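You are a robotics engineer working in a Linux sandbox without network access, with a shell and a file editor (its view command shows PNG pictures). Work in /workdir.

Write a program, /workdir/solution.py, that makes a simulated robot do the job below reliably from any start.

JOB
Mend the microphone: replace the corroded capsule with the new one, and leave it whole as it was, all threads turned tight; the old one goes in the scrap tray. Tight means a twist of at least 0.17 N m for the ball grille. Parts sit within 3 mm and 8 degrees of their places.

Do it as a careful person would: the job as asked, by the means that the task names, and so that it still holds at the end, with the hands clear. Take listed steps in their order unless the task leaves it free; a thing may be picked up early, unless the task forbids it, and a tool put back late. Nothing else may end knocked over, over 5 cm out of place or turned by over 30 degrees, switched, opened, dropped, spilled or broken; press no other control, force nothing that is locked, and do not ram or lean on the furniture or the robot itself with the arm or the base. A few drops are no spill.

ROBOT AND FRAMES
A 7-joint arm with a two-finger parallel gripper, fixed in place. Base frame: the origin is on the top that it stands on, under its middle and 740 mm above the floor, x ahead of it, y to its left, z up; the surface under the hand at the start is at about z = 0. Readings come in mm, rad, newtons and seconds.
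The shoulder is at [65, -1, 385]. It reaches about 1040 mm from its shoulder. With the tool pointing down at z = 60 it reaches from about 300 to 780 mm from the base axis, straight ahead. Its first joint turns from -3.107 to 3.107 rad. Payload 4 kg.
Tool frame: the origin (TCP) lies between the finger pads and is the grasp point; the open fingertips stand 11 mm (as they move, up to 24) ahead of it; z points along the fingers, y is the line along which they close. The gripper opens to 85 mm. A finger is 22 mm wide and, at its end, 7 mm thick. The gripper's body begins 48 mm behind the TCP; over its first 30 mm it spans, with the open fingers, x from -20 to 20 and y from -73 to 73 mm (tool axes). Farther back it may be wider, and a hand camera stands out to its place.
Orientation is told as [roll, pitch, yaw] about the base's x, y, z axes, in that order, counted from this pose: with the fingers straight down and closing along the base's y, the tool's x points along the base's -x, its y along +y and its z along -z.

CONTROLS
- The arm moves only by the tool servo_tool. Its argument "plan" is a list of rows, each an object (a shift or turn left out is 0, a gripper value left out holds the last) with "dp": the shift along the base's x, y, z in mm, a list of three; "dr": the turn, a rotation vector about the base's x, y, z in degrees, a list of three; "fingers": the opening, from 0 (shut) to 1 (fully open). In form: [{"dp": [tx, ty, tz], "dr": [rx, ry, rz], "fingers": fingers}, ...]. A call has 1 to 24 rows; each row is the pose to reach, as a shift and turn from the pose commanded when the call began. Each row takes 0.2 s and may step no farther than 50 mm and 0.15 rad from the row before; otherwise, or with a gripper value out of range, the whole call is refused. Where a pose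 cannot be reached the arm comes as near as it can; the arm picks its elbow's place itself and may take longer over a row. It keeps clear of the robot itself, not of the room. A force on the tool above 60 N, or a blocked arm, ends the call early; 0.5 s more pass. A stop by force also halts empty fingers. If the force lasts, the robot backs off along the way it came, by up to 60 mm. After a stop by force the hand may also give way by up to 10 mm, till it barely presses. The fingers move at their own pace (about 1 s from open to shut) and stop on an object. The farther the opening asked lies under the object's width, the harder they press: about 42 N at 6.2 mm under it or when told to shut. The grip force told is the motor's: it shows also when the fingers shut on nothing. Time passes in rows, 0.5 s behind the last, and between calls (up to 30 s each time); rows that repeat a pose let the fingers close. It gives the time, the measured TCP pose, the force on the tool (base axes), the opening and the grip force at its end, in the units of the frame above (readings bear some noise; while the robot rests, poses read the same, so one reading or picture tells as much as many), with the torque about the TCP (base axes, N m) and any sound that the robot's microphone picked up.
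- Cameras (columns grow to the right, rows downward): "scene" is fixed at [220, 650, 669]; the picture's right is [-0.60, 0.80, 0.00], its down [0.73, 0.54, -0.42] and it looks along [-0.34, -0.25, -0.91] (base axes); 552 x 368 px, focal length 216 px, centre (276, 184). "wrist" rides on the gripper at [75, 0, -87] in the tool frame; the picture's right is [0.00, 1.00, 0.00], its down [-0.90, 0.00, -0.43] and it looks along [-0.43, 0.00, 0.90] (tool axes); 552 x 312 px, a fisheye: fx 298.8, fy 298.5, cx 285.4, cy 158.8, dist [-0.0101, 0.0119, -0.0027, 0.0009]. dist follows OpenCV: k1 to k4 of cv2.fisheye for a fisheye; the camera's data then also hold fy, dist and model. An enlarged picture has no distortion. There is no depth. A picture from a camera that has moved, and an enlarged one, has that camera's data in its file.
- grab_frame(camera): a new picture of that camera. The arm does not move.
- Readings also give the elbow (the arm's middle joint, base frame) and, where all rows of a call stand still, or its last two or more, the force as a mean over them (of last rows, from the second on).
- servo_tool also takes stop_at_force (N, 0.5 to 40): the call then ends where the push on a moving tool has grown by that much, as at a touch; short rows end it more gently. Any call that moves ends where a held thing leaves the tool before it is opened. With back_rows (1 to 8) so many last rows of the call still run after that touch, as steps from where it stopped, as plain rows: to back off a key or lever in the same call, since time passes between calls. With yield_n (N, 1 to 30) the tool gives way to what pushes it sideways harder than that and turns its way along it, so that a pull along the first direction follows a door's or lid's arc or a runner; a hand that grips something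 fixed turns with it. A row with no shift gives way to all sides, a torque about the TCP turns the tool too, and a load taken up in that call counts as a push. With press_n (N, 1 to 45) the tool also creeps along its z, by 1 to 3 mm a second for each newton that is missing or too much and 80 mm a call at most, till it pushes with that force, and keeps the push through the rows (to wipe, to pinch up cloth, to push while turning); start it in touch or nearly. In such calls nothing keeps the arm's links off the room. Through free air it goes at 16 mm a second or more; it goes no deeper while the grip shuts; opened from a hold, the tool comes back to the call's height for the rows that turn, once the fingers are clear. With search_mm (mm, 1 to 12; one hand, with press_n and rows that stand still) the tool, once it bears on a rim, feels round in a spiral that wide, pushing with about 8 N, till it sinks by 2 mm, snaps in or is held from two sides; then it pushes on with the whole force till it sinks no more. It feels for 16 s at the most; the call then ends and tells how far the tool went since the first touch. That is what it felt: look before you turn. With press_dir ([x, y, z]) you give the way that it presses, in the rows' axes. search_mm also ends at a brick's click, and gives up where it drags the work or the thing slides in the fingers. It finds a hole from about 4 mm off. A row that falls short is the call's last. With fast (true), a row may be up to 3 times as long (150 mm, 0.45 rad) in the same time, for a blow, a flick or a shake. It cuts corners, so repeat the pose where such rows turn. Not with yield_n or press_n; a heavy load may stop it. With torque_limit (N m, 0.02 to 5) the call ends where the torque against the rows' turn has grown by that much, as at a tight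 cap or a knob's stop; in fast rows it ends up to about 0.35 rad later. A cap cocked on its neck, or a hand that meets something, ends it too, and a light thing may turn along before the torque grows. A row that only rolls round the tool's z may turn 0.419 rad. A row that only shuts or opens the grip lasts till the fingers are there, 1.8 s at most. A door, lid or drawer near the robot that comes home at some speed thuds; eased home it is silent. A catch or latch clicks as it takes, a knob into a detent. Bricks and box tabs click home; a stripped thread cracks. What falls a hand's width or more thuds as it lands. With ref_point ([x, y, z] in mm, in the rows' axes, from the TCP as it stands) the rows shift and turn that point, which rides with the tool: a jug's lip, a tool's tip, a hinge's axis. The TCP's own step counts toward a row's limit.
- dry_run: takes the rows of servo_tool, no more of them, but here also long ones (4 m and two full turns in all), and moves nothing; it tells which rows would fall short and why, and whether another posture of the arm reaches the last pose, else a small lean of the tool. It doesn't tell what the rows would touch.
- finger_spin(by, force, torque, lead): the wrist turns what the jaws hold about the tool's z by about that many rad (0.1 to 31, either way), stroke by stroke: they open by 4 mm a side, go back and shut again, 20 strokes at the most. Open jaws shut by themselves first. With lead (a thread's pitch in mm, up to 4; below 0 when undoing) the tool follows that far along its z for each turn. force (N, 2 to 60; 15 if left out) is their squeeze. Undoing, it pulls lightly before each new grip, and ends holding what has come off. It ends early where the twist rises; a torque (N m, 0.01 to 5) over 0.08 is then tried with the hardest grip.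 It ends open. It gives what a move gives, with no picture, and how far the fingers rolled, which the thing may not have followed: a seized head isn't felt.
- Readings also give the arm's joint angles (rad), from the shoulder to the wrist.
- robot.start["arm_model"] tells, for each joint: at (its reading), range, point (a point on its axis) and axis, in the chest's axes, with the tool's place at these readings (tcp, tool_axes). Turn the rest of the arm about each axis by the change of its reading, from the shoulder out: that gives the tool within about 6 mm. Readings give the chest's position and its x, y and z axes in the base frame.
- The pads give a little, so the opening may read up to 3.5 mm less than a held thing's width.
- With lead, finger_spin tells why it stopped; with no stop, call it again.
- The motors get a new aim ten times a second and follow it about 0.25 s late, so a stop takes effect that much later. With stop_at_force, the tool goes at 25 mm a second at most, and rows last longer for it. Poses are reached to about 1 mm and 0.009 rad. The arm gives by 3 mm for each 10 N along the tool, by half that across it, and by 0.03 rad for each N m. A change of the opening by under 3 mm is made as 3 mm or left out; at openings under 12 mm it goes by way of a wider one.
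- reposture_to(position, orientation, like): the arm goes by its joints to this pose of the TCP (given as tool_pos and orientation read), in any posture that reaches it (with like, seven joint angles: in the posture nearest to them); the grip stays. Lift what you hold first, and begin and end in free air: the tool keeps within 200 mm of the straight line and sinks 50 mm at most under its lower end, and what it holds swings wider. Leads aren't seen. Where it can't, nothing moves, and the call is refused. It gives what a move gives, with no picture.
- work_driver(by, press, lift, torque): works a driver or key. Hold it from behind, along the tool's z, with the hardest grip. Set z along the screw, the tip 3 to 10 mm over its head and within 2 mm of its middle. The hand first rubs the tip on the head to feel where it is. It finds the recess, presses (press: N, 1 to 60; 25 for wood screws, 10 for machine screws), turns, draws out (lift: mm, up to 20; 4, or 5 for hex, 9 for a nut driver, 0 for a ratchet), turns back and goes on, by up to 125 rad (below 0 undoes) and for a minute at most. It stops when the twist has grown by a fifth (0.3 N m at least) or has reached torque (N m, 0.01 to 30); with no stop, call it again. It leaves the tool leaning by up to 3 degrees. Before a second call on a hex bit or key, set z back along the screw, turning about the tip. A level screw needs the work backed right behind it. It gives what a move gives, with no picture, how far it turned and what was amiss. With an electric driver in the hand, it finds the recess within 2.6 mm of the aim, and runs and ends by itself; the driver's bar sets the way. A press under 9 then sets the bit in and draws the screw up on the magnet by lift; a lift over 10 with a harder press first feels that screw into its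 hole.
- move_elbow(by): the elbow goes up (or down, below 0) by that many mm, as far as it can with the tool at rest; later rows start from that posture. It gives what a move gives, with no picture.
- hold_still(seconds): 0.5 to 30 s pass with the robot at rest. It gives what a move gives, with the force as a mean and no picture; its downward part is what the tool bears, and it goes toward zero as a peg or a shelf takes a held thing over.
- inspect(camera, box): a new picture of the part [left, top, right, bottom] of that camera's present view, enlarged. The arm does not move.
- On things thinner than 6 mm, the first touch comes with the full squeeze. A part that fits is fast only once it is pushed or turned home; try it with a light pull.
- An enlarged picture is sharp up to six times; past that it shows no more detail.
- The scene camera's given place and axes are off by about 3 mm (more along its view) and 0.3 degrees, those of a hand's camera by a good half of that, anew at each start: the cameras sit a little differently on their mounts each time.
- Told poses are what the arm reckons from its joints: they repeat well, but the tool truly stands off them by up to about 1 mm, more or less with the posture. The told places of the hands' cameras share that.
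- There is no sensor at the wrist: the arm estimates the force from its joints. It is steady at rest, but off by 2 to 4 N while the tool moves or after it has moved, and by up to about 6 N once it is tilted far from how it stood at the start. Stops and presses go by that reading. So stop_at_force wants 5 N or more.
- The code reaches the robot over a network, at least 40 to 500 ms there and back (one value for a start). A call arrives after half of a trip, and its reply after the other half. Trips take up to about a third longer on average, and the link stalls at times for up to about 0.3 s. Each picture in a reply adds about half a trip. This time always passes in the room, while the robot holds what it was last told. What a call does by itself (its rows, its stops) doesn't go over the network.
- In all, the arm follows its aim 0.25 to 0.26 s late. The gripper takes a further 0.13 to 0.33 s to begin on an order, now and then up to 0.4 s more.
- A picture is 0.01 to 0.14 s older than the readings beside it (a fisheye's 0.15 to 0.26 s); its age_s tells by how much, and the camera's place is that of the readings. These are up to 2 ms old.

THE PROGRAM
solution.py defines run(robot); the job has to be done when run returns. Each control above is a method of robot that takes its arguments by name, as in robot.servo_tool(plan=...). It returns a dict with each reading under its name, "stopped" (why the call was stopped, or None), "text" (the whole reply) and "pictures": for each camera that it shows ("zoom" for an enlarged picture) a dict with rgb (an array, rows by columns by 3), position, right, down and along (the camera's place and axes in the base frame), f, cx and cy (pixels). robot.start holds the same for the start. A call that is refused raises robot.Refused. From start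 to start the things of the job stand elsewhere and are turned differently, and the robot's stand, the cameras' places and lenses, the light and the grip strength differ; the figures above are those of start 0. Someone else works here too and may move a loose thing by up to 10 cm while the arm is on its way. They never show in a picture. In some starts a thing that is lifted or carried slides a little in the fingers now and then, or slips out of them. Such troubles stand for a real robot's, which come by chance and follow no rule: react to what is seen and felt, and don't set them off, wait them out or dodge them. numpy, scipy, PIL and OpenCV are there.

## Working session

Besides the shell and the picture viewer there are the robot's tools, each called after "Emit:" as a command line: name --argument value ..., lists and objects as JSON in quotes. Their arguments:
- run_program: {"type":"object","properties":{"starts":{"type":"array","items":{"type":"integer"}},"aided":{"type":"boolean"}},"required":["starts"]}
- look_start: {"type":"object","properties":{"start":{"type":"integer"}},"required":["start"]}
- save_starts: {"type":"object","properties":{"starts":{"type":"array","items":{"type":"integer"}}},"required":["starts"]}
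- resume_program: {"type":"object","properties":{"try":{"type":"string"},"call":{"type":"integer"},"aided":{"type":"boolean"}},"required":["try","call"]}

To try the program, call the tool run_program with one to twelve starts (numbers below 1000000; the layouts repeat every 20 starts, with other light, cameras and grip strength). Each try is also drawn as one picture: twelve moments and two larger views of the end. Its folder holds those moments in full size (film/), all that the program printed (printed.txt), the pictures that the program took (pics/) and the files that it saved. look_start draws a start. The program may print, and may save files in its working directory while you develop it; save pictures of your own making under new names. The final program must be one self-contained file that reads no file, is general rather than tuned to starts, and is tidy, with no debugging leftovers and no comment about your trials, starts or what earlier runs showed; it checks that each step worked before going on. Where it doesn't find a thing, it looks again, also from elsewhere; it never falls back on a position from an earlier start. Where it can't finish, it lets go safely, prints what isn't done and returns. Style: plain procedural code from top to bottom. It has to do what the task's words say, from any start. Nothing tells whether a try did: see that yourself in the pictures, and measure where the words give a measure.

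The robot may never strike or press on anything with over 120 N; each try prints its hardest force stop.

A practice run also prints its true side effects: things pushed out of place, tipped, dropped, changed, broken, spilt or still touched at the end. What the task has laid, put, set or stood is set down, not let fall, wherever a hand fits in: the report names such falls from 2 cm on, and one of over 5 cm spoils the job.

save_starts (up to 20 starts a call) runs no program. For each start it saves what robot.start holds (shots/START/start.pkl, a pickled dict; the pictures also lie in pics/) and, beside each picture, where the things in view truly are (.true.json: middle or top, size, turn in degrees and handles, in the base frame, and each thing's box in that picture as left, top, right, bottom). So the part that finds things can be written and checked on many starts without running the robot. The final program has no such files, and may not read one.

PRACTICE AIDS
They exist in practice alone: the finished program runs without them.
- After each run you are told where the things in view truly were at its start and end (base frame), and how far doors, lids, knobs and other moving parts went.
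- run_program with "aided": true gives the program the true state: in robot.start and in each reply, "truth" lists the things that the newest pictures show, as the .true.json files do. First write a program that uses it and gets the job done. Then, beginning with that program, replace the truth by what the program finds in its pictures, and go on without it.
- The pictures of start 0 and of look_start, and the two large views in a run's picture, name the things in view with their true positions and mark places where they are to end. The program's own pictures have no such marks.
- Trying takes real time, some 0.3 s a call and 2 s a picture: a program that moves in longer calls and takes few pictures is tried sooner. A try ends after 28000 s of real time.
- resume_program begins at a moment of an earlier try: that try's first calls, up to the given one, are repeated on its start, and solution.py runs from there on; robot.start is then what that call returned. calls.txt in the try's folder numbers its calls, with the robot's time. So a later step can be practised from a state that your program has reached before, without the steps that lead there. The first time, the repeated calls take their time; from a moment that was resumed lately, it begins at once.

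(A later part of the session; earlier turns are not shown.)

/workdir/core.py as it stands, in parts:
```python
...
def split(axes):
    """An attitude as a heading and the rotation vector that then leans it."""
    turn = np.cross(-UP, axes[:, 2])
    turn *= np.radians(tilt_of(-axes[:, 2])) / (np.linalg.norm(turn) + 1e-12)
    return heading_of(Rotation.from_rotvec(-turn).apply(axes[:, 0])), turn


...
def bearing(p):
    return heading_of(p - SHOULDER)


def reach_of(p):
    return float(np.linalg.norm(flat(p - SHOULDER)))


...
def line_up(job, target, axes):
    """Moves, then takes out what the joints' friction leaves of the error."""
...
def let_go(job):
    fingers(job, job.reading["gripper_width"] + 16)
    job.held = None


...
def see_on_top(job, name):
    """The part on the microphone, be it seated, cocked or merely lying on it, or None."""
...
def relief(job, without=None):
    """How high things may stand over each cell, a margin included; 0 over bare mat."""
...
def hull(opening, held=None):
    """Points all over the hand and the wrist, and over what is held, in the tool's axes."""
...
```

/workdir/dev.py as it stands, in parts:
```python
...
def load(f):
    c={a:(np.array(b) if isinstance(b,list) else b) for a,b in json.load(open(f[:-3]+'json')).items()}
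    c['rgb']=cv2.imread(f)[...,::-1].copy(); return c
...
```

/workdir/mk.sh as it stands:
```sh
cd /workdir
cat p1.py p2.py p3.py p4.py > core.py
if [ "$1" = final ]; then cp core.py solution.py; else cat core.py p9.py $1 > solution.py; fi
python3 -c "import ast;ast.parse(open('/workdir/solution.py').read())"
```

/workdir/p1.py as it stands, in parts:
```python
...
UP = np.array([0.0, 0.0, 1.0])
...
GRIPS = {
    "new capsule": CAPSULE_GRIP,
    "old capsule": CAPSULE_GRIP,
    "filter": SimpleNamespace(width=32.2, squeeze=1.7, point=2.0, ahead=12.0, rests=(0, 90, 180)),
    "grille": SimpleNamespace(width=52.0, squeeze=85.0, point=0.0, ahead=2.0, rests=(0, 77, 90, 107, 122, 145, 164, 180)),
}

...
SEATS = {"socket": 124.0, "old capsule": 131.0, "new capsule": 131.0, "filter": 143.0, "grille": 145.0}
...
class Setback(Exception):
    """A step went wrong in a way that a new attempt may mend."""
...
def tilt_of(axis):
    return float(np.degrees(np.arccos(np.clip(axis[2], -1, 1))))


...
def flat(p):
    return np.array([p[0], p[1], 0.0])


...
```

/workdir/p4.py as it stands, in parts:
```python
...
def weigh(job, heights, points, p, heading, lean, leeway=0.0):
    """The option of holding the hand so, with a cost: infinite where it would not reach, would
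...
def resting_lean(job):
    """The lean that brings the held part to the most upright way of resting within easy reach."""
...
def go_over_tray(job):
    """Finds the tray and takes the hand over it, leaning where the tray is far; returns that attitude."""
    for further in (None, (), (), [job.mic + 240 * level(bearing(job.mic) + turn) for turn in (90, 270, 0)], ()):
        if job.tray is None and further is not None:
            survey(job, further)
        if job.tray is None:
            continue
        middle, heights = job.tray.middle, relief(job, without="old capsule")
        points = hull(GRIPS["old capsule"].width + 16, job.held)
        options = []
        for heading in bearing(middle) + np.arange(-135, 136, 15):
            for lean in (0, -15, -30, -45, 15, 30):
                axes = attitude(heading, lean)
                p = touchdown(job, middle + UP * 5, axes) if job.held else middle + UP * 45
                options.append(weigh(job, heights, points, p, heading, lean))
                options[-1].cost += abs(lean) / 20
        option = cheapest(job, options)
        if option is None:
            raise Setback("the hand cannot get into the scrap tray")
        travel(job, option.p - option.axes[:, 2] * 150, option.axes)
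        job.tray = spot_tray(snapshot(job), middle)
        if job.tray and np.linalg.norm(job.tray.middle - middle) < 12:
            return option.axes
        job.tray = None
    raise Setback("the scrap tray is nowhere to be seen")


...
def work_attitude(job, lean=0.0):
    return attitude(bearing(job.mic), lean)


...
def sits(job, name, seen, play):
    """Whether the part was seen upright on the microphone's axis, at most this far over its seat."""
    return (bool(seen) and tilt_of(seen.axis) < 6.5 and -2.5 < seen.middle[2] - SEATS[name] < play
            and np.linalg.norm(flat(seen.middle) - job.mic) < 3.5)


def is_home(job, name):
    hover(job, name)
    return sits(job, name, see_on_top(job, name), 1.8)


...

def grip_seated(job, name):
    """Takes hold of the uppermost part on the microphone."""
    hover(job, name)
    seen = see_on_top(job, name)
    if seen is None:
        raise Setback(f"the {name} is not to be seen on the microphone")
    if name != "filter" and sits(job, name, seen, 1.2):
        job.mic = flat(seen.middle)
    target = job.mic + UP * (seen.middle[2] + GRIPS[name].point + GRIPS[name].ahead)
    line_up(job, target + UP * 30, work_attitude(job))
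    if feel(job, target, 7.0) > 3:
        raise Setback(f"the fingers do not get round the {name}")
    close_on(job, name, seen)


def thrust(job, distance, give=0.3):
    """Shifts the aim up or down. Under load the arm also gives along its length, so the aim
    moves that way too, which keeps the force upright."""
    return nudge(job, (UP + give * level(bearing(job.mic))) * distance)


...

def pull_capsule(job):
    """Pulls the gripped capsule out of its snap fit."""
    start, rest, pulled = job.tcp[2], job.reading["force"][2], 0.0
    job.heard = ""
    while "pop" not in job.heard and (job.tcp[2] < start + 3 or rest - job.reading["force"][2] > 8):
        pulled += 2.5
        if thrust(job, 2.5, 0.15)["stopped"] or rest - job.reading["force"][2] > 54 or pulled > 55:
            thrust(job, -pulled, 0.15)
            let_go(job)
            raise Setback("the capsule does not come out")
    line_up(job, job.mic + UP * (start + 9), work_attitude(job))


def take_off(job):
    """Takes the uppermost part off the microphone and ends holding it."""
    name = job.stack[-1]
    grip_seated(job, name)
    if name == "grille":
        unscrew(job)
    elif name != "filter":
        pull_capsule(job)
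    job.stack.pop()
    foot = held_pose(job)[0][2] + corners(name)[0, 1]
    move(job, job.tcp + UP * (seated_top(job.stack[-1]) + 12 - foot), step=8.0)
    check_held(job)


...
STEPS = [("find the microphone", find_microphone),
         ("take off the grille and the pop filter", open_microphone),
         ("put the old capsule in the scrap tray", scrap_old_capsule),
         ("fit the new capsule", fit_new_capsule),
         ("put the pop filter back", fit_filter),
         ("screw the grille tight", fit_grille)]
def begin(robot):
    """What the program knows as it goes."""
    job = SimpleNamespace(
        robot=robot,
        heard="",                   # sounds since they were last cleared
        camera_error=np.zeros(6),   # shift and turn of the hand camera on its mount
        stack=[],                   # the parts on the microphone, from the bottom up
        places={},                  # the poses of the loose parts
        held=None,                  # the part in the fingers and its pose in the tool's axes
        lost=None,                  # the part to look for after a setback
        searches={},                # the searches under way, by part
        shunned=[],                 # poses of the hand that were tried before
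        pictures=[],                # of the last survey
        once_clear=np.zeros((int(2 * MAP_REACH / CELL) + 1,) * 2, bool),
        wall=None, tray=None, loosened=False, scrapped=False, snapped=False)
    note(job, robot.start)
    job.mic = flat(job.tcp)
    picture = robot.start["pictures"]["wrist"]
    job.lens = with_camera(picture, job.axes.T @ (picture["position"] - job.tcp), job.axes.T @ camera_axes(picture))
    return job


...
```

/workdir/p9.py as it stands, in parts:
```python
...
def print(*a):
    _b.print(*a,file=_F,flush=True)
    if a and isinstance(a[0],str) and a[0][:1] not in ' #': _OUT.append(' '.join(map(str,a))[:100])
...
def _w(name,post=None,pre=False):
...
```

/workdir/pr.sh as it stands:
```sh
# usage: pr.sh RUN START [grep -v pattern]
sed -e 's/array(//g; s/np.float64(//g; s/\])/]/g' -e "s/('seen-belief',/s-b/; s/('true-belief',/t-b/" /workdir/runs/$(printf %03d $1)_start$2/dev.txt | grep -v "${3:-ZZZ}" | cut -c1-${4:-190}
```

```bash
cd /workdir; python3 - <<'E'
import re
p1=open('p1.py').read()
p1=p1.replace('''    "grille": SimpleNamespace(width=52.0, squeeze=85.0, point=0.0, ahead=2.0, rests=(0, 77, 90, 107, 122, 145, 164, 180)),''','''    "grille": SimpleNamespace(width=52.0, squeeze=85.0, point=0.0, ahead=2.0,
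                              rests=(0, 77, 90, 107, 122, 145, 164, 180)),''')
open('p1.py','w').write(p1)
p=open('p4.py').read()
def rep(a,b):
    global p
    assert p.count(a)==1,a
    p=p.replace(a,b)
rep('''    return (bool(seen) and tilt_of(seen.axis) < 6.5 and -2.5 < seen.middle[2] - SEATS[name] < play
            and np.linalg.norm(flat(seen.middle) - job.mic) < 3.5)''','''    return (bool(seen) and tilt_of(seen.axis) < 6.5 and np.linalg.norm(flat(seen.middle) - job.mic) < 3.5
            and -3.5 < seen.middle[2] - job.height_error - SEATS[name] < play)''')
rep('''see_on_top(job, name), 1.8)''','''see_on_top(job, name), 2.5)''')
rep('''def grip_seated(job, name):
    """Takes hold of the uppermost part on the microphone."""
''','''def grip_seated(job, name, lean=0.0):
    """Takes hold of the uppermost part on the microphone. The old capsule is known to be home,
    so it tells how far off the heights are that the camera gives from there."""
''')
rep('''    target = job.mic + UP * (seen.middle[2] + GRIPS[name].point + GRIPS[name].ahead)
    line_up(job, target + UP * 30, work_attitude(job))
''','''    if name == "old capsule":
        job.height_error = float(np.clip(seen.middle[2] - SEATS[name], -2.5, 2.5))
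    grip, axes = GRIPS[name], work_attitude(job, lean)
    target = job.mic + UP * (seen.middle[2] + grip.point + abs(lean) / 6) - axes[:, 2] * grip.ahead
    line_up(job, target + UP * 30, axes)
''')
rep('''def pull_capsule(job):
    """Pulls the gripped capsule out of its snap fit."""
    start, rest, pulled = job.tcp[2], job.reading["force"][2], 0.0
    job.heard = ""
    while "pop" not in job.heard and (job.tcp[2] < start + 3 or rest - job.reading["force"][2] > 8):
        pulled += 2.5
        if thrust(job, 2.5, 0.15)["stopped"] or rest - job.reading["force"][2] > 54 or pulled > 55:
            thrust(job, -pulled, 0.15)
            let_go(job)
            raise Setback("the capsule does not come out")
    line_up(job, job.mic + UP * (start + 9), work_attitude(job))
''','''def pulling_lean(job):
    """Far out the shoulder has little strength to spare. After a pull that failed the hand leans
    toward it, which draws the arm's own weight in."""
    heights, points, p = relief(job), hull(GRIPS["old capsule"].width + 22), job.mic + UP * 185
    for lean in (-40, -30, -20) if job.failed_pulls % 3 else ():
        if np.isfinite(weigh(job, heights, points, p, bearing(job.mic), lean).cost):
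            return lean
    return 0.0


def pull_capsule(job):
    """Pulls the gripped capsule out of its snap fit."""
    start, axes, rest, pulled = job.tcp, job.axes, job.reading["force"][2], 0.0
    job.heard = ""
    while "pop" not in job.heard and (job.tcp[2] < start[2] + 3 or rest - job.reading["force"][2] > 8):
        pulled += 2.5
        stopped = thrust(job, 2.5, 0.15)["stopped"]
        if stopped or rest - job.reading["force"][2] > 54 or pulled > 55:
            if not stopped:
                thrust(job, -pulled, 0.15)
            let_go(job)
            job.failed_pulls += 1
            raise Setback("the capsule does not come out")
    line_up(job, start + UP * 9, axes)
''')
rep('''    name = job.stack[-1]
    grip_seated(job, name)
    if name == "grille":''','''    name = job.stack[-1]
    grip_seated(job, name, pulling_lean(job) if name == "old capsule" else 0.0)
    if name == "grille":''')
rep('''        options = []
        for heading in bearing(middle) + np.arange(-135, 136, 15):
            for lean in (0, -15, -30, -45, 15, 30):''','''        options, steady = [], resting_lean(job) if job.held else 0.0
        for heading in bearing(middle) + np.arange(-135, 136, 15):
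            for lean in (steady, 0, -15, -30, -45, 15, 30):''')
rep('''                options[-1].cost += abs(lean) / 20''','''                options[-1].cost += abs(lean - steady) / 20''')
rep('''        stack=[],                   # the parts''','''        height_error=0.0,           # of the parts on the microphone, as the hand camera shows them
        stack=[],                   # the parts''')
rep('''wall=None, tray=None, loosened=False,''','''wall=None, tray=None, failed_pulls=0, loosened=False,''')
open('p4.py','w').write(p)
E
cat > t5.py <<'E'

# force log with forced lean
ATTEMPTS=3
_w('thrust',lambda r,job,d,*a:print('      thrust',d,(job.tcp-job.mic).round(1),r['force'],r['wrist_torque'],r['gripper_width'],r['grip_force'],r.get('heard',''),r['stopped'] or '',np.array(r['joint angles']).round(2).tolist() if abs(d)>3 else ''))
_w('pulling_lean',lambda r,job:print('   lean',r,'reach',reach_of(job.mic)))
_b0=begin
def begin(robot):
    job=_b0(robot); job.failed_pulls=1
    return job
STEPS[:]=STEPS[:3]
E
sh mk.sh t5.py; grep -h calib runs/*/dev.txt | head -3; for f in runs/*/dev.txt; do s=$(echo $f | sed 's/.*start//; s/\/.*//'); grep -m1 calib $f | python3 -c "
import sys,re,math
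l=sys.stdin.read()
m=re.findall(r'-?\d+\.\d*',l)
if m: print($s%20, round(math.hypot(float(m[0])-60,float(m[1]))))"; done | sort -n | awk '{a[$1]=a[$1]" "$2} END{for(k in a) print k":"a[k]}' | sort -n | cut -c1-80
```

```text
   calib [100.  571.1   0. ] [-0.7  0.5  0.6] [-0.1 -0.1  0.1] 9
   calib [579.8  -0.6   0. ] [ 0.5 -0.3  1.8] [-0.1 -0.1 -0. ] 9
   calib [509.5 226.6   0. ] [0.  0.4 1.1] [-0.  -0.1 -0. ] 9
0: 570 572 572 573
1: 519 519 520 520 520 520 521
2: 502 502 502 503 503 504
3: 572
5: 527 528
6: 586
7: 585 585 586 586 587 587
8: 577 577
9: 570 570 572 572 572 572
10: 540
11: 427 427 427 427 427 427 427 427 427 427
12: 556 558 558 558 558
13: 578
14: 477 477 478
16: 570 570 570 570 570 571
17: 478 478 478
18: 587 588 588
19: 521 521 521
```

Emit:
run_program --starts '[2007,2018,2006]' --aided true

```text
start 2007: the program ran to its end; ended at 800 s after 367 calls; force stops 0; side effects: mic capsule old was dropped, not set down; picture: runs/058_start2007/film.png
truly, at the start (base frame, mm): new capsule middle [126.0, 548.0, 12.0], turned 10.0 degrees; ball grille middle [200.0, 570.0, 145.0], turned -90.0 degrees; scrap tray top [253.0, 424.0, 4.0], turned 43.0 degrees
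truly, at the end (base frame, mm): pop filter middle [29.0, 609.0, 12.0], turned -73.0 degrees; new capsule middle [126.0, 548.0, 12.0], turned 10.0 degrees; ball grille middle [330.0, 550.0, 27.0], turned 79.0 degrees; corroded capsule middle [137.0, 488.0, 12.0], turned -82.0 degrees; scrap tray top [253.0, 424.0, 4.0], turned 43.0 degrees; scrap tray middle [253.0, 424.0, 11.0], turned 43.0 degrees; leaflet middle [537.0, 502.0, 133.0], turned -87.0 degrees
Setback: the old capsule is no longer in the fingers. | Setback: the arm did not get there. | Setback: the arm did not get there. | Not done: put the old capsule in the scrap tray. | cpu 122

start 2018: the program ran to its end; ended at 268 s after 107 calls; force stops 0; side effects: none; picture: runs/058_start2018/film.png
truly, at the start (base frame, mm): new capsule middle [322.0, 547.0, 12.0], turned -98.0 degrees; ball grille middle [200.0, 570.0, 145.0], turned -90.0 degrees; scrap tray top [225.0, 825.0, 4.0], turned -93.0 degrees
truly, at the end (base frame, mm): pop filter middle [285.0, 445.0, 12.0], turned -103.0 degrees; new capsule middle [322.0, 547.0, 12.0], turned -98.0 degrees; ball grille middle [75.0, 566.0, 27.0], turned 103.0 degrees; corroded capsule middle [226.0, 820.0, 23.0], turned -89.0 degrees; scrap tray top [226.0, 825.0, 4.0], turned -93.0 degrees; scrap tray middle [226.0, 825.0, 11.0], turned -93.0 degrees; leaflet middle [545.0, 641.0, 133.0], turned -83.0 degrees
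The microphone is mended. | cpu 13

start 2006: the program ran to its end; ended at 264 s after 102 calls; force stops 0; side effects: none; picture: runs/058_start2006/film.png
truly, at the start (base frame, mm): new capsule middle [56.0, 493.0, 12.0], turned 16.0 degrees; ball grille middle [200.0, 570.0, 145.0], turned -90.0 degrees; scrap tray top [306.0, 437.0, 4.0], turned 150.0 degrees
truly, at the end (base frame, mm): pop filter middle [76.0, 609.0, 12.0], turned -78.0 degrees; new capsule middle [56.0, 493.0, 12.0], turned 16.0 degrees; ball grille middle [330.0, 579.0, 27.0], turned 80.0 degrees; corroded capsule middle [305.0, 438.0, 23.0], turned 178.0 degrees; scrap tray top [307.0, 437.0, 4.0], turned 150.0 degrees; scrap tray middle [307.0, 437.0, 11.0], turned 150.0 degrees; leaflet middle [568.0, 504.0, 133.0], turned -87.0 degrees
The microphone is mended. | cpu 12
```

```bash
cd /workdir; sh pr.sh 58 2007 ZZZ 200 | sed -n '/lean/,$p' | head -120
```

```text
   lean -40 reach 586.7706371064858
   top#73 old capsule [199.2 570.8 131.6] tilt 0.6 sh 0.97 | true ([200.0, 570.0, 131.0], 0)
      thrust 2.5 [ -1.6  -9.3 154.3] [3.5, -4.3, -5.9] [0.57, 0.11, 0.21] 23.5 48.7   
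      thrust 2.5 [ -1.6  -9.3 154.3] [2.4, -5.5, -13.2] [0.62, 0.1, 0.19] 23.5 48.7   
      thrust 2.5 [ -1.6  -9.2 154.3] [2.2, -5.6, -17.0] [0.57, 0.14, 0.2] 23.5 49.3   
      thrust 2.5 [ -1.6  -9.2 154.3] [2.2, -4.3, -21.5] [0.39, 0.13, 0.22] 23.5 48.6   
      thrust 2.5 [ -1.5  -9.1 154.3] [2.1, -3.0, -25.7] [0.41, 0.14, 0.21] 23.5 48.9   
   #85 t244 servo_tool  | pop  [197.9, 562.6, 168.0] [2.7, -1.9, -1.5] 23.5
      thrust 2.5 [ -1.3  -8.2 168. ] [2.7, -1.9, -1.5] [0.31, 0.59, 0.27] 23.5 48.5 pop  
   held#91 old capsule w 23.5 s-b [-1.2, -0.2,  3.2], 'turn -0.0') t-b [-2.1,  0.2,  0.2], 'tilt', 0, 11)
#91 t250 put_in_tray [] q [ 1.4  0.7  0.1  2.1  0.2 -0.3 -0.2]
   #94 t257 servo_tool stopped in row 17: the held thing left the tool; the commanded pose is now the measured on | thud  [162.3, 486.2, 185.6] [2.7, 1.5, -0.6] 0.0
Setback: the old capsule is no longer in the fingers.
#94 t257 withdraw [] q [ 2.   0.8  0.5  1.6  0.3  0.8 -1.8]
#97 t262 take_stock [] q [ 1.4  0.5  0.1  1.4 -0.1  1.2 -1.3]
   seated#100 socket [199.5 570.8 124. ] tilt 0.0 sh 1.00 | true None
   top#100 old capsule None | true ([137.0, 488.0, 12.0], 90)
#100 t266 survey [] q [ 1.2  0.8 -0.2  1.2  0.1  1.2 -0.1]
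   tray [252.4 423.8   0. ]
   cand old capsule [([164.0, 546.0, 18.0], 0, 0), ([139.0, 491.0, 12.0], 120, 90), ([204.0, 536.0, 18.0], 0, 0)]
#109 t283 pick_up ['old capsule'] q [ 1.   0.8 -0.7  1.   0.5  1.4  2.1]
   grip old capsule any (379, -40, 41.8, 2.5, 6.4)) bearing 79
   rest#115 old capsule [175.4 548.1  18.7] tilt 2.8 sh 0.64 | true ([137.0, 488.0, 12.0], 90)
   grip old capsule any (408, -40, 42.84826144625701, 2.5, 12.7)) bearing 78
   rest#119 old capsule [175.6 547.2  20.6] tilt 0.3 sh 0.61 | true ([137.0, 488.0, 12.0], 90)
   grip old capsule any (408, -40, 41.83016994866584, 2.5, 14.6)) bearing 78
   rest#130 old capsule [193.9 566.3  11.9] tilt 90.0 sh 0.70 | true ([137.0, 488.0, 12.0], 90)
   grip old capsule any None bearing 77
#130 t322 survey [] q [ 1.5  1.  -0.2  2.   2.1  0.8 -2.8]
   tray [252.2 424.1   0. ]
   cand old capsule [([164.0, 546.0, 18.0], 0, 0), ([199.0, 536.0, 18.0], 0, 0), ([119.0, 491.0, 18.0], 0, 0)]
   grip old capsule any (379, -40, 41.8, 2.5, 6.4)) bearing 79
   rest#146 old capsule [175.4 563.3  11.9] tilt 90.0 sh 0.58 | true ([137.0, 488.0, 12.0], 90)
   grip old capsule any (31, -40, 58.605053620679755, 2.5, 14.5)) bearing 78
   rest#151 old capsule [180.6 568.1  11.9] tilt 90.0 sh 0.56 | true ([137.0, 488.0, 12.0], 90)
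   grip old capsule any None bearing 78
#151 t367 survey [] q [ 1.5  1.  -0.3  1.8  1.6  0.9 -2.6]
   tray [252.4 424.    0. ]
   cand old capsule [([164.0, 546.0, 18.0], 0, 0), ([139.0, 491.0, 12.0], 120, 90), ([199.0, 536.0, 18.0], 0, 0)]
   grip old capsule any (409, -20, 41.8, 2.5, 13.5)) bearing 79
   rest#166 old capsule [175.4 539.   18.5] tilt 0.0 sh 0.69 | true ([137.0, 488.0, 12.0], 90)
   grip old capsule any (423, -20, 41.8000052545632, 2.5, 14.5)) bearing 78
   rest#170 old capsule None | true ([137.0, 488.0, 12.0], 90)
#170 t407 survey [] q [ 1.   1.  -0.6  1.9  1.5  0.6 -1.6]
   tray [251.9 424.1   0. ]
   cand old capsule [([164.0, 546.0, 18.0], 0, 0), ([119.0, 491.0, 18.0], 0, 0), ([199.0, 536.0, 18.0], 0, 0)]
   grip old capsule any (379, -40, 41.8, 2.5, 6.4)) bearing 79
   rest#186 old capsule [175.6 563.8  11.9] tilt 90.0 sh 0.59 | true ([137.0, 488.0, 12.0], 90)
   grip old capsule any (11, -40, 58.60505362076577, 2.5, 13.8)) bearing 78
   rest#191 old capsule [175.8 548.9  18.5] tilt 1.5 sh 0.59 | true ([137.0, 488.0, 12.0], 90)
   grip old capsule any (408, -40, 41.93501764100304, 2.5, 16.7)) bearing 78
   rest#197 old capsule [190.5 565.3  18.5] tilt 0.0 sh 0.74 | true ([137.0, 488.0, 12.0], 90)
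   grip old capsule any None bearing 77
#197 t460 survey [] q [ 1.4  1.  -0.3  2.   2.1  0.8 -2.7]
   tray [252.4 424.3   0. ]
   cand old capsule [([164.0, 546.0, 18.0], 0, 0), ([199.0, 536.0, 18.0], 0, 0), ([119.0, 491.0, 18.0], 0, 0)]
   grip old capsule any (394, -40, 41.8, 2.5, 15.6)) bearing 79
   rest#213 old capsule [174.5 545.2  20.6] tilt 2.0 sh 0.58 | true ([137.0, 488.0, 12.0], 90)
   grip old capsule any None bearing 78
#213 t498 survey [] q [ 1.5  1.  -0.4  1.9  1.8  0.9 -2.7]
   tray [252.5 424.4   0. ]
   cand old capsule [([164.0, 546.0, 18.0], 0, 0), ([144.0, 491.0, 12.0], -90, 90), ([199.0, 536.0, 18.0], 0, 0)]
   grip old capsule any (379, -40, 41.8, 2.5, 6.4)) bearing 79
   rest#229 old capsule [182.2 542.3  11.9] tilt 90.0 sh 0.61 | true ([137.0, 488.0, 12.0], 90)
   grip old capsule any (75, -40, 58.60505362995802, 2.5, 24.8)) bearing 77
   rest#234 old capsule [203.8 539.2  11.9] tilt 90.0 sh 0.64 | true ([137.0, 488.0, 12.0], 90)
   grip old capsule any (106, -40, 53.41332839871596, 2.5, 15.4)) bearing 75
   rest#239 old capsule [213.3 557.7  11.9] tilt 90.0 sh 0.65 | true ([137.0, 488.0, 12.0], 90)
   grip old capsule any None bearing 75
#239 t550 survey [] q [ 0.5  1.2 -0.8  2.   2.9  0.3 -1.8]
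Setback: the arm did not get there.
#244 t560 withdraw [] q [ 1.8  1.3  2.   1.2  1.7 -2.1 -3.1]
   #246 t574 reposture_to  |   [180.0, 492.7, 367.1] [-0.2, -0.4, -0.9] 54.0
#247 t576 take_stock [] q [ 1.3  0.7  0.   1.  -0.   1.4 -2.3]
#249 t582 survey [] q [ 1.1  0.8 -0.5  1.2  0.4  1.2 -0.2]
   tray [252.2 424.3   0. ]
#258 t598 survey [] q [ 0.9  0.9 -1.   1.   0.7  1.5  1.9]
   tray [251.4 424.9   0. ]
   cand old capsule [([164.0, 546.0, 18.0], 0, 0), ([199.0, 536.0, 18.0], 0, 0), ([144.0, 491.0, 12.0], -90, 90)]
#266 t610 pick_up ['old capsule'] q [ 1.4  0.7  0.1  1.  -0.   1.4 -2.3]
   grip old capsule any (379, -20, 41.8, 2.5, 8.5)) bearing 79
   rest#271 old capsule [181.1 534.4  18.5] tilt 0.0 sh 0.67 | true ([137.0, 488.0, 12.0], 90)
   grip old capsule any (422, -20, 41.80000444012926, 2.5, 12.1)) bearing 77
   rest#275 old capsule [194.5 530.2  18.5] tilt 0.0 sh 0.66 | true ([137.0, 488.0, 12.0], 90)
   grip old capsule any (91, -20, 41.80023971200617, 2.5, 5.5)) bearing 76
   rest#279 old capsule [199.6 521.1  18.5] tilt 0.0 sh 0.65 | true ([137.0, 488.0, 12.0], 90)
   grip old capsule any (105, -20, 41.800153301814504, 2.5, 5.5)) bearing 75
   rest#283 old capsule [206.2 540.4  11.9] tilt 90.0 sh 0.67 | true ([137.0, 488.0, 12.0], 90)
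   grip old capsule any (118, -40, 53.4133283985833, 2.5, 18.3)) bearing 75
   rest#288 old capsule [214.5 546.5  10.8] tilt 90.3 sh 0.60 | true ([137.0, 488.0, 12.0], 90)
   grip old capsule any None bearing 74
#288 t647 survey [] q [ 0.6  1.1 -0.6  1.9  1.4 -0.1 -0.2]
   tray [251. 425.   0.]
   cand old capsule [([164.0, 546.0, 18.0], 0, 0), ([139.0, 491.0, 12.0], 150, 90), ([199.0, 536.0, 18.0], 0, 0)]
   grip old capsule any (394, -40, 41.8, 2.5, 15.6)) bearing 79
   rest#303 old capsule [182.2 544.2  11.9] tilt 90.0 sh 0.57 | true ([137.0, 488.0, 12.0], 90)
   grip old capsule any None bearing 77
#303 t687 survey [] q [ 1.7  1.  -0.1  1.9  1.7  0.7 -2.7]
   tray [252.3 423.8   0. ]
   cand old capsule [([164.0, 546.0, 18.0], 0, 0), ([199.0, 536.0, 18.0], 0, 0), ([144.0, 491.0, 12.0], -90, 90)]
   grip old capsule any (409, -20, 41.8, 2.5, 15.5)) bearing 79
   rest#318 old capsule [175.5 539.3  18.5] tilt 0.0 sh 0.62 | true ([137.0, 488.0, 12.0], 90)
   grip old capsule any (423, -20, 41.8000544295322, 2.5, 16.9)) bearing 78
   rest#322 old capsule [173.  533.8  11.9] tilt 91.4 sh 0.60 | true ([137.0, 488.0, 12.0], 90)
   grip old capsule any (75, -20, 58.61498386018333, 8.399999999999999, 22.7)) bearing 78
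   rest#327 old capsule [194.4 530.9  11.9] tilt 90.0 sh 0.68 | true ([137.0, 488.0, 12.0], 90)
   grip old capsule any (90, -40, 53.4133283986893, 2.5, 18.4)) bearing 76
   rest#332 old capsule [203.5 538.2  11.6] tilt 87.8 sh 0.60 | true ([137.0, 488.0, 12.0], 90)
   grip old capsule any (91, -20, 41.8, 8.399999999999999, 11.9)) bearing 75
   rest#336 old capsule [198.7 521.1  18.5] tilt 0.0 sh 0.66 | true ([137.0, 488.0, 12.0], 90)
   grip old capsule any (105, -20, 41.80015114609635, 2.5, 5.5)) bearing 75
   rest#341 old capsule [206.  512.7  11.9] tilt 90.0 sh 0.64 | true ([137.0, 488.0, 12.0], 90)
   grip old capsule any (463, -20, 58.605053620677865, 2.5, 9.0)) bearing 74
   rest#345 old capsule [215.2 532.5  18.5] tilt 0.0 sh 0.57 | true ([137.0, 488.0, 12.0], 90)
   grip old capsule any (104, -20, 41.80003822268007, 2.5, 5.1)) bearing 74
   rest#349 old capsule [218.6 537.9  18.5] tilt 0.0 sh 0.67 | true ([137.0, 488.0, 12.0], 90)
   grip old capsule any (119, -40, 41.800200145425634, 2.5, 9.2)) bearing 74
   rest#354 old capsule [214.6 545.   11.9] tilt 90.0 sh 0.58 | true ([137.0, 488.0, 12.0], 90)
   grip old capsule any (105, -40, 58.605053620928885, 8.399999999999999, 16.4)) bearing 74
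   rest#359 old capsule [214.  564.3  11.9] tilt 90.0 sh 0.61 | true ([137.0, 488.0, 12.0], 90)
```

```bash
cd /workdir; for s in 2018 2006; do sh pr.sh 58 $s ZZZ 200 | sed -n '/lean/,$p' | head -40; done
```

```text
   lean -40 reach 585.8691511105781
   top#71 old capsule [199.7 569.9 131.2] tilt 0.5 sh 0.97 | true ([200.0, 570.0, 131.0], 0)
      thrust 2.5 [ -2.2  -9.3 154.1] [0.6, -2.6, -0.9] [0.09, 0.15, 0.38] 23.5 39.1   
      thrust 2.5 [ -2.1  -9.3 154.1] [0.0, -2.8, -9.5] [0.01, 0.17, 0.37] 23.5 38.8   
   #80 t235 servo_tool  | pop  [197.9, 563.8, 163.6] [1.6, 1.1, 2.7] 23.5
      thrust 2.5 [ -1.8  -6.1 163.6] [1.6, 1.1, 2.7] [0.14, 0.13, 0.2] 23.5 38.7 pop  
   held#87 old capsule w 23.5 s-b [-1.2, -0.4,  4.1], 'turn -0.0') t-b [-1.7, -0.6,  0.4], 'tilt', 0, 10)
#87 t242 put_in_tray [] q [ 1.4  0.7  0.1  2.1  0.2 -0.4 -0.2]
   held#94 old capsule w 23.5 s-b [-1.3, -0.4,  1.8], 'turn -0.0') t-b [-1.8, -0.5, -2.2], 'tilt', 0, 10)
   rest#104 old capsule [226.7 818.9  22. ] tilt 0.5 sh 0.98 | true ([226.0, 820.0, 23.0], 0)
#104 t260 withdraw [] q [ 1.3  1.  -0.1  1.2  0.2  0.5 -0.1]
The microphone is mended.
cpu 13
   lean -40 reach 586.4286765328346
   top#69 old capsule [199.  570.9 131.7] tilt 0.5 sh 0.97 | true ([200.0, 570.0, 131.0], 0)
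      thrust 2.5 [ -3.2  -9.6 154.4] [-3.2, 0.9, -1.6] [-0.08, -0.04, -0.16] 23.7 37.7   
      thrust 2.5 [ -3.2  -9.6 154.4] [-2.1, 2.0, -6.3] [-0.01, -0.04, -0.13] 23.7 38.0   
      thrust 2.5 [ -3.2  -9.5 154.4] [-1.8, 3.3, -9.7] [-0.02, -0.03, -0.13] 23.7 37.5   
      thrust 2.5 [ -3.2  -9.4 154.5] [-2.5, 3.9, -14.0] [-0.06, -0.03, -0.14] 23.7 37.4   
   #78 t229 servo_tool  | pop  [197.5, 563.0, 166.5] [-0.2, 0.0, 0.4] 23.7
      thrust 2.5 [ -1.5  -7.9 166.5] [-0.2, 0.0, 0.4] [-0.17, -0.02, -0.28] 23.7 37.9 pop  
   held#84 old capsule w 23.7 s-b [-0.7, -0.5,  0.3], 'turn 0.0') t-b [-1.9,  0.7,  0.7], 'tilt', 0, 4)
#84 t235 put_in_tray [] q [ 1.4  0.7  0.1  2.1  0.3 -0.3 -0.3]
   held#91 old capsule w 23.7 s-b [-1.2, -0.6,  1. ], 'turn -0.0') t-b [-2.2, -0.3,  0.7], 'tilt', 0, 4)
   rest#100 old capsule [305.2 438.8  22.7] tilt 0.3 sh 1.00 | true ([305.0, 438.0, 23.0], 0)
#100 t259 withdraw [] q [ 0.8  0.7 -0.3  1.6  0.3  0.9 -0.2]
The microphone is mended.
cpu 12
```

View /workdir/runs/058_start2007/film.png

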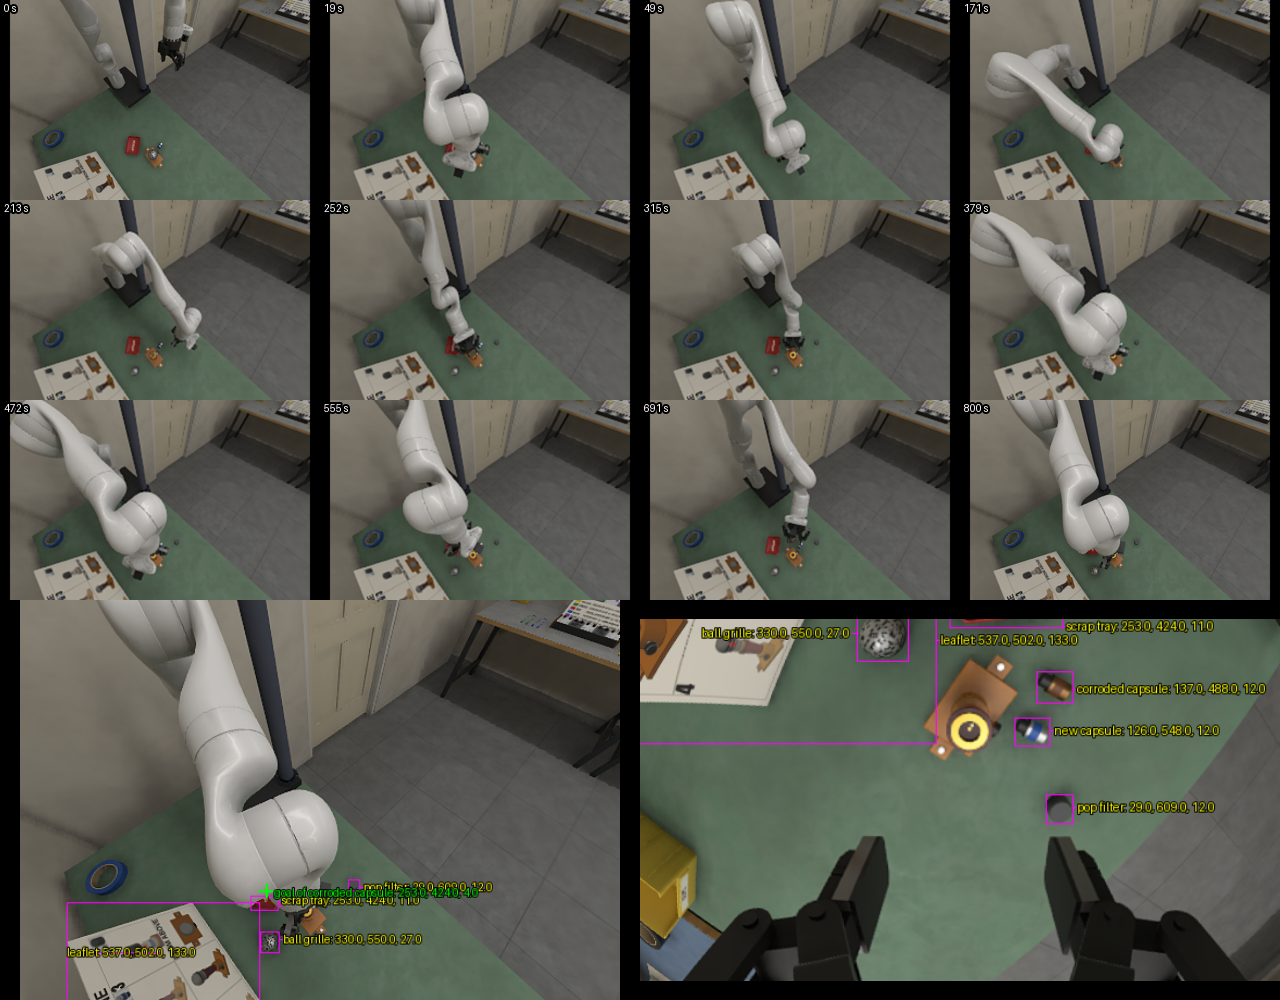

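```bash
cd /workdir; cat vlog.py | head -60; ls runs/058_start2007 | head
```

```text
import sys,pickle,numpy as np,cv2,importlib
import core as m
def draw(e,size=380,res=None,refit=False):
    pic=m.prepare(dict(e['pic'])); r=e['res'] if not refit else res
    im=pic['rgb'].copy(); h,w=im.shape[:2]; s=size/max(h,w)
    im=cv2.resize(im,None,fx=s,fy=s,interpolation=cv2.INTER_AREA if s<1 else cv2.INTER_CUBIC)
    im=(255*(im/255.)**0.7).astype(np.uint8)
    raw=im.copy()
    if r is not None:
        _,px,_,_=m.drawn(e['name'],pic,r.middle,r.axis)
        for p in px: cv2.circle(im,(int(round((p[0]+.5)*s*4)),int(round((p[1]+.5)*s*4))),4,(255,0,255),-1,cv2.LINE_AA,2)
    out=np.zeros((size,size,3),np.uint8); out[:im.shape[0],:im.shape[1]]=im[:size,:size]
    cv2.putText(out,'#%d %s %s'%(e['n'],e['name'],'' if r is None else '%.2f t%.0f'%(r.share,m.tilt_of(r.axis))),(3,14),0,0.45,(255,255,0),1,cv2.LINE_AA)
    return out
def sheet(ims,cols,out):
    while len(ims)%cols: ims.append(np.zeros_like(ims[0]))
    cv2.imwrite(out,np.vstack([np.hstack(ims[i:i+cols]) for i in range(0,len(ims),cols)])[...,::-1])
def load(run):
    import glob
    return pickle.load(open(glob.glob("/workdir/runs/%03d_start%s/log.pkl"%(int(run.split("_")[0]),run.split("_")[1].replace("start","")))[0],'rb'))
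if __name__=='__main__':
    L=load(sys.argv[1]); ns=[int(a) for a in sys.argv[2:]]
    ims=[draw(e,420) for e in L if e['name']!='map' and (e['n'] in ns if ns else e['n']>20)]
    sheet(ims,min(3,len(ims)) if len(ims)<10 else 4,'/tmp/v.png')
calls.txt
dev.txt
film
film.png
log.pkl
pics
printed.txt
solution.py
```

```bash
cd /workdir; python3 vlog.py 58_2007 115 119 130 146 151 166 197 213 239 283 327 341
```

```text
(no output)
```

View /tmp/v.png

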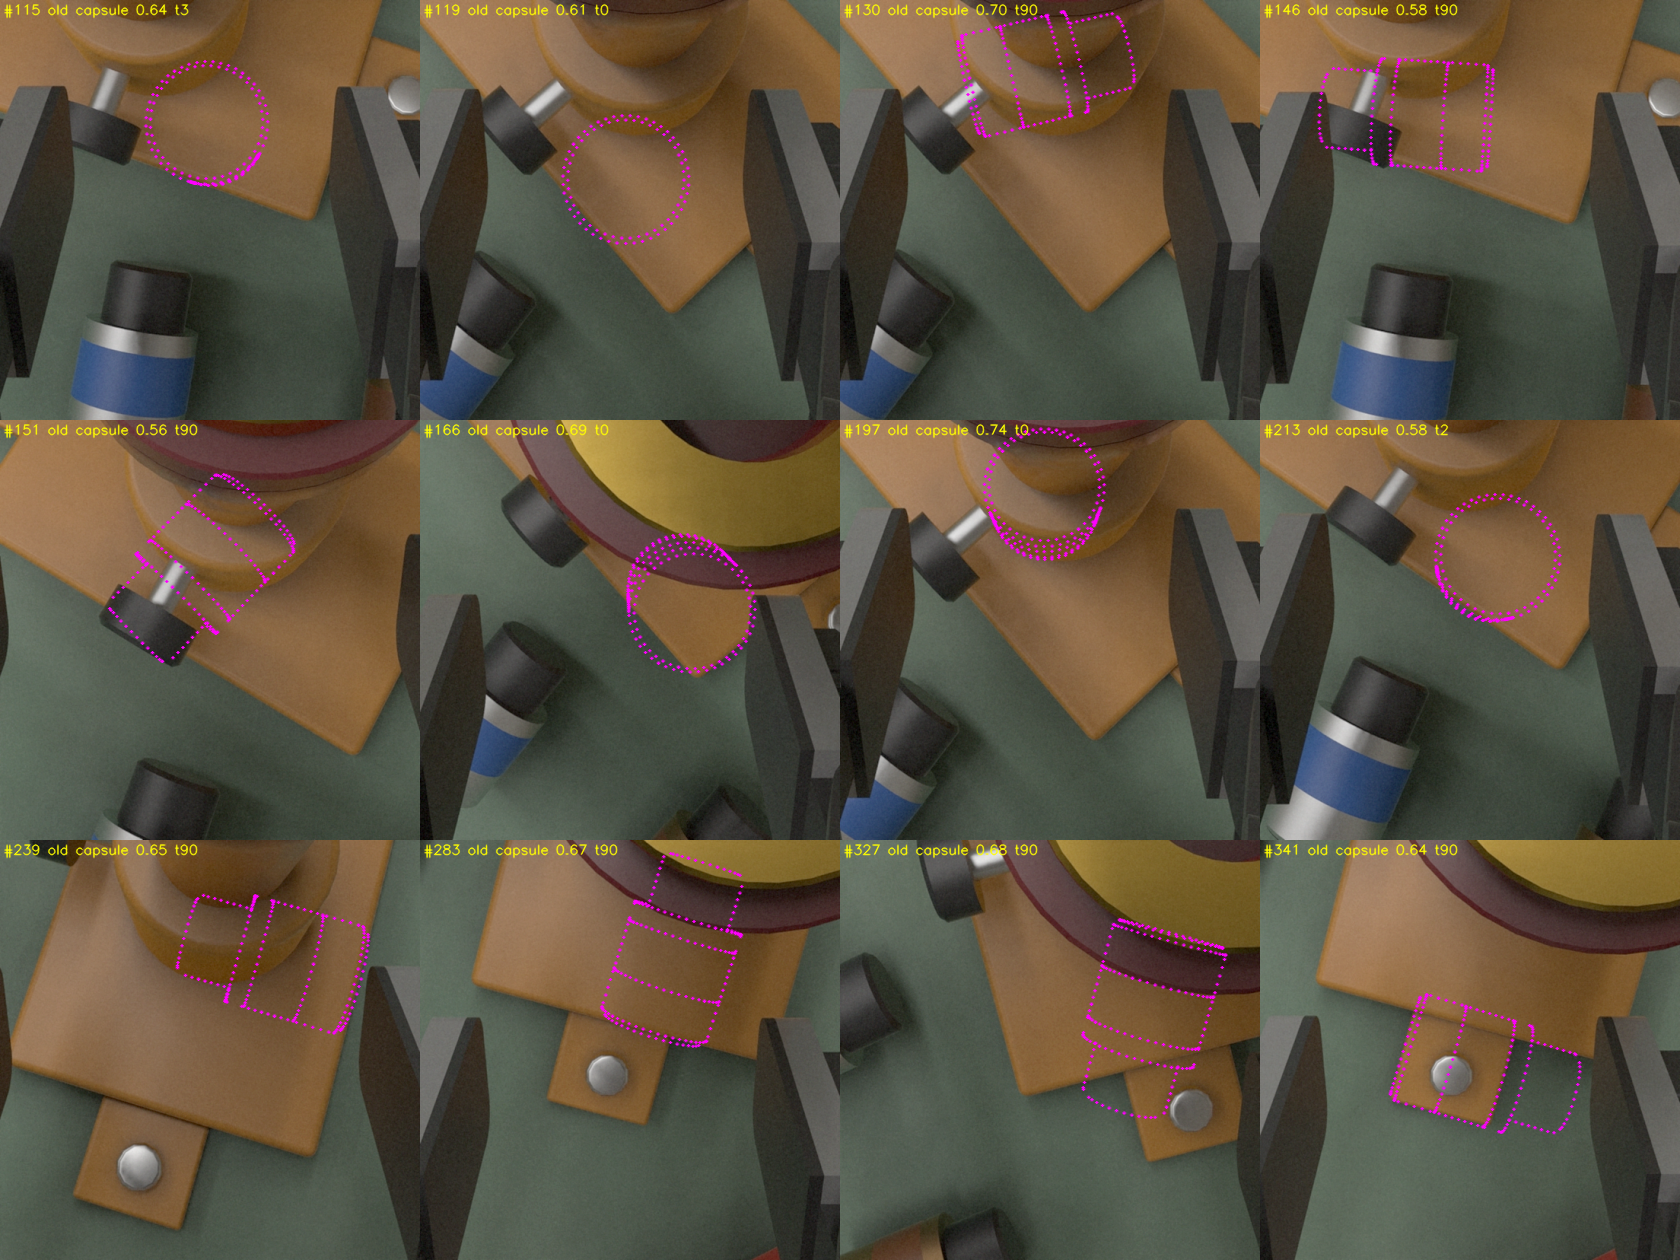

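```bash
cd /workdir; du -sh runs; ls runs/*/log.pkl | wc -l; cat > /tmp/st.py <<'E'
import sys,glob,pickle,numpy as np
sys.path.insert(0,'/workdir')
import core as m
out=[]
for f in sorted(glob.glob('/workdir/runs/*/log.pkl')):
    run=int(f.split('/')[3][:3])
    if run<30: continue
    try: L=pickle.load(open(f,'rb'))
    except Exception as e: print(f,e); continue
    for e in L:
        if e['kind']!='rest' or e['res'] is None: continue
        t=e['truth']; r=e['res']
        aided=any(x['truth'] for x in L if x['kind']!='map')
        if not aided: continue
        err=np.linalg.norm(np.array(t['centre'])-r.middle) if t else 999
        out.append(dict(f=f.split('/')[3],n=e['n'],name=e['name'],share=r.share,err=err,pic=e['pic'],middle=r.middle,axis=r.axis,mic=e.get('mic'),truth=t))
pickle.dump(out,open('/tmp/rest.pkl','wb'))
for name in m.GRIPS:
    g=[o for o in out if o['name']==name]
    print(name,len(g))
    print('  true ',np.round(np.percentile([o['share'] for o in g if o['err']<8],[0,1,3,5,10,25,50]),2),sum(o['err']<8 for o in g))
    print('  false',sorted(round(o['share'],2) for o in g if o['err']>=8))
E
python3 /tmp/st.py
```

```text
1.6G	runs
50
new capsule 12
  true  [0.75 0.75 0.76 0.76 0.77 0.81 0.85] 12
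  false []
old capsule 34
  true  [0.9  0.9  0.91 0.92 0.93 0.98 0.98] 5
  false [0.56, 0.57, 0.57, 0.58, 0.58, 0.58, 0.59, 0.59, 0.6, 0.6, 0.6, 0.61, 0.61, 0.61, 0.62, 0.64, 0.64, 0.64, 0.65, 0.65, 0.66, 0.66, 0.67, 0.67, 0.67, 0.68, 0.69, 0.7, 0.74]
filter 1
  true  [1. 1. 1. 1. 1. 1. 1.] 1
  false []
grille 86
  true  [0.58 0.64 0.67 0.68 0.73 0.83 0.88] 83
  false [0.66, 0.67, 0.7]
```

```bash
cd /workdir; ls runs/*/log.pkl | cut -d/ -f2 | tr '\n' ' '; echo; grep -h "rest#" runs/*/dev.txt | python3 -c "
import sys,re,numpy as np,collections
T=collections.defaultdict(list);F=collections.defaultdict(list)
for l in sys.stdin:
    m=re.match(r'\s*rest#\d+ ([a-z ]+) \[(.*?)\] tilt (\S+) sh (\S+) \| true (.*)',l)
    if not m: continue
    p=np.array(m[2].split(),float); t=re.match(r'\(\[(.*?)\]',m[5])
    if not t: continue
    e=np.linalg.norm(np.array(t[1].split(','),float)-p)
    (T if e<8 else F)[m[1]].append(float(m[4]))
for n in T:
    print(n,len(T[n]),sorted(T[n])[:25]); print('   false',sorted(F[n]))
"
```

```text
016_start0 022_start3 022_start9 024_start9 031_start8 040_start0 040_start1 040_start11 040_start12 040_start14 040_start2 042_start27 042_start30 042_start32 042_start38 049_start1011 049_start1027 049_start1049 049_start1059 049_start1061 049_start1071 049_start1081 049_start1089 049_start1096 049_start1136 049_start1376 049_start36 052_start1011 052_start1071 053_start1011 053_start1071 054_start1005 054_start1008 054_start1012 054_start1014 054_start1017 054_start1018 054_start1061 055_start1002 055_start1012 055_start1017 055_start1027 055_start1049 055_start1059 057_start2001 057_start2007 057_start2011 058_start2006 058_start2007 058_start2018 
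old capsule 115 [0.48, 0.56, 0.57, 0.57, 0.72, 0.85, 0.92, 0.93, 0.94, 0.94, 0.94, 0.95, 0.95, 0.96, 0.96, 0.97, 0.97, 0.97, 0.97, 0.97, 0.97, 0.97, 0.98, 0.98, 0.98]
   false [0.51, 0.52, 0.56, 0.57, 0.57, 0.58, 0.58, 0.58, 0.59, 0.59, 0.6, 0.6, 0.6, 0.61, 0.61, 0.61, 0.62, 0.62, 0.64, 0.64, 0.64, 0.65, 0.65, 0.66, 0.66, 0.67, 0.67, 0.67, 0.67, 0.68, 0.69, 0.69, 0.7, 0.72, 0.74, 0.76, 0.78, 0.8, 0.81, 0.84, 0.91]
new capsule 146 [0.75, 0.77, 0.78, 0.8, 0.81, 0.81, 0.81, 0.81, 0.82, 0.82, 0.82, 0.83, 0.84, 0.85, 0.86, 0.86, 0.86, 0.86, 0.86, 0.87, 0.87, 0.87, 0.88, 0.88, 0.89]
   false []
filter 39 [0.85, 0.94, 0.98, 0.99, 0.99, 1.0, 1.0, 1.0, 1.0, 1.0, 1.0, 1.0, 1.0, 1.0, 1.0, 1.0, 1.0, 1.0, 1.0, 1.0, 1.0, 1.0, 1.0, 1.0, 1.0]
   false []
grille 137 [0.57, 0.58, 0.59, 0.59, 0.6, 0.6, 0.63, 0.64, 0.65, 0.66, 0.67, 0.67, 0.67, 0.68, 0.7, 0.71, 0.71, 0.71, 0.71, 0.71, 0.71, 0.71, 0.73, 0.73, 0.73]
   false [0.66, 0.67, 0.7]
```

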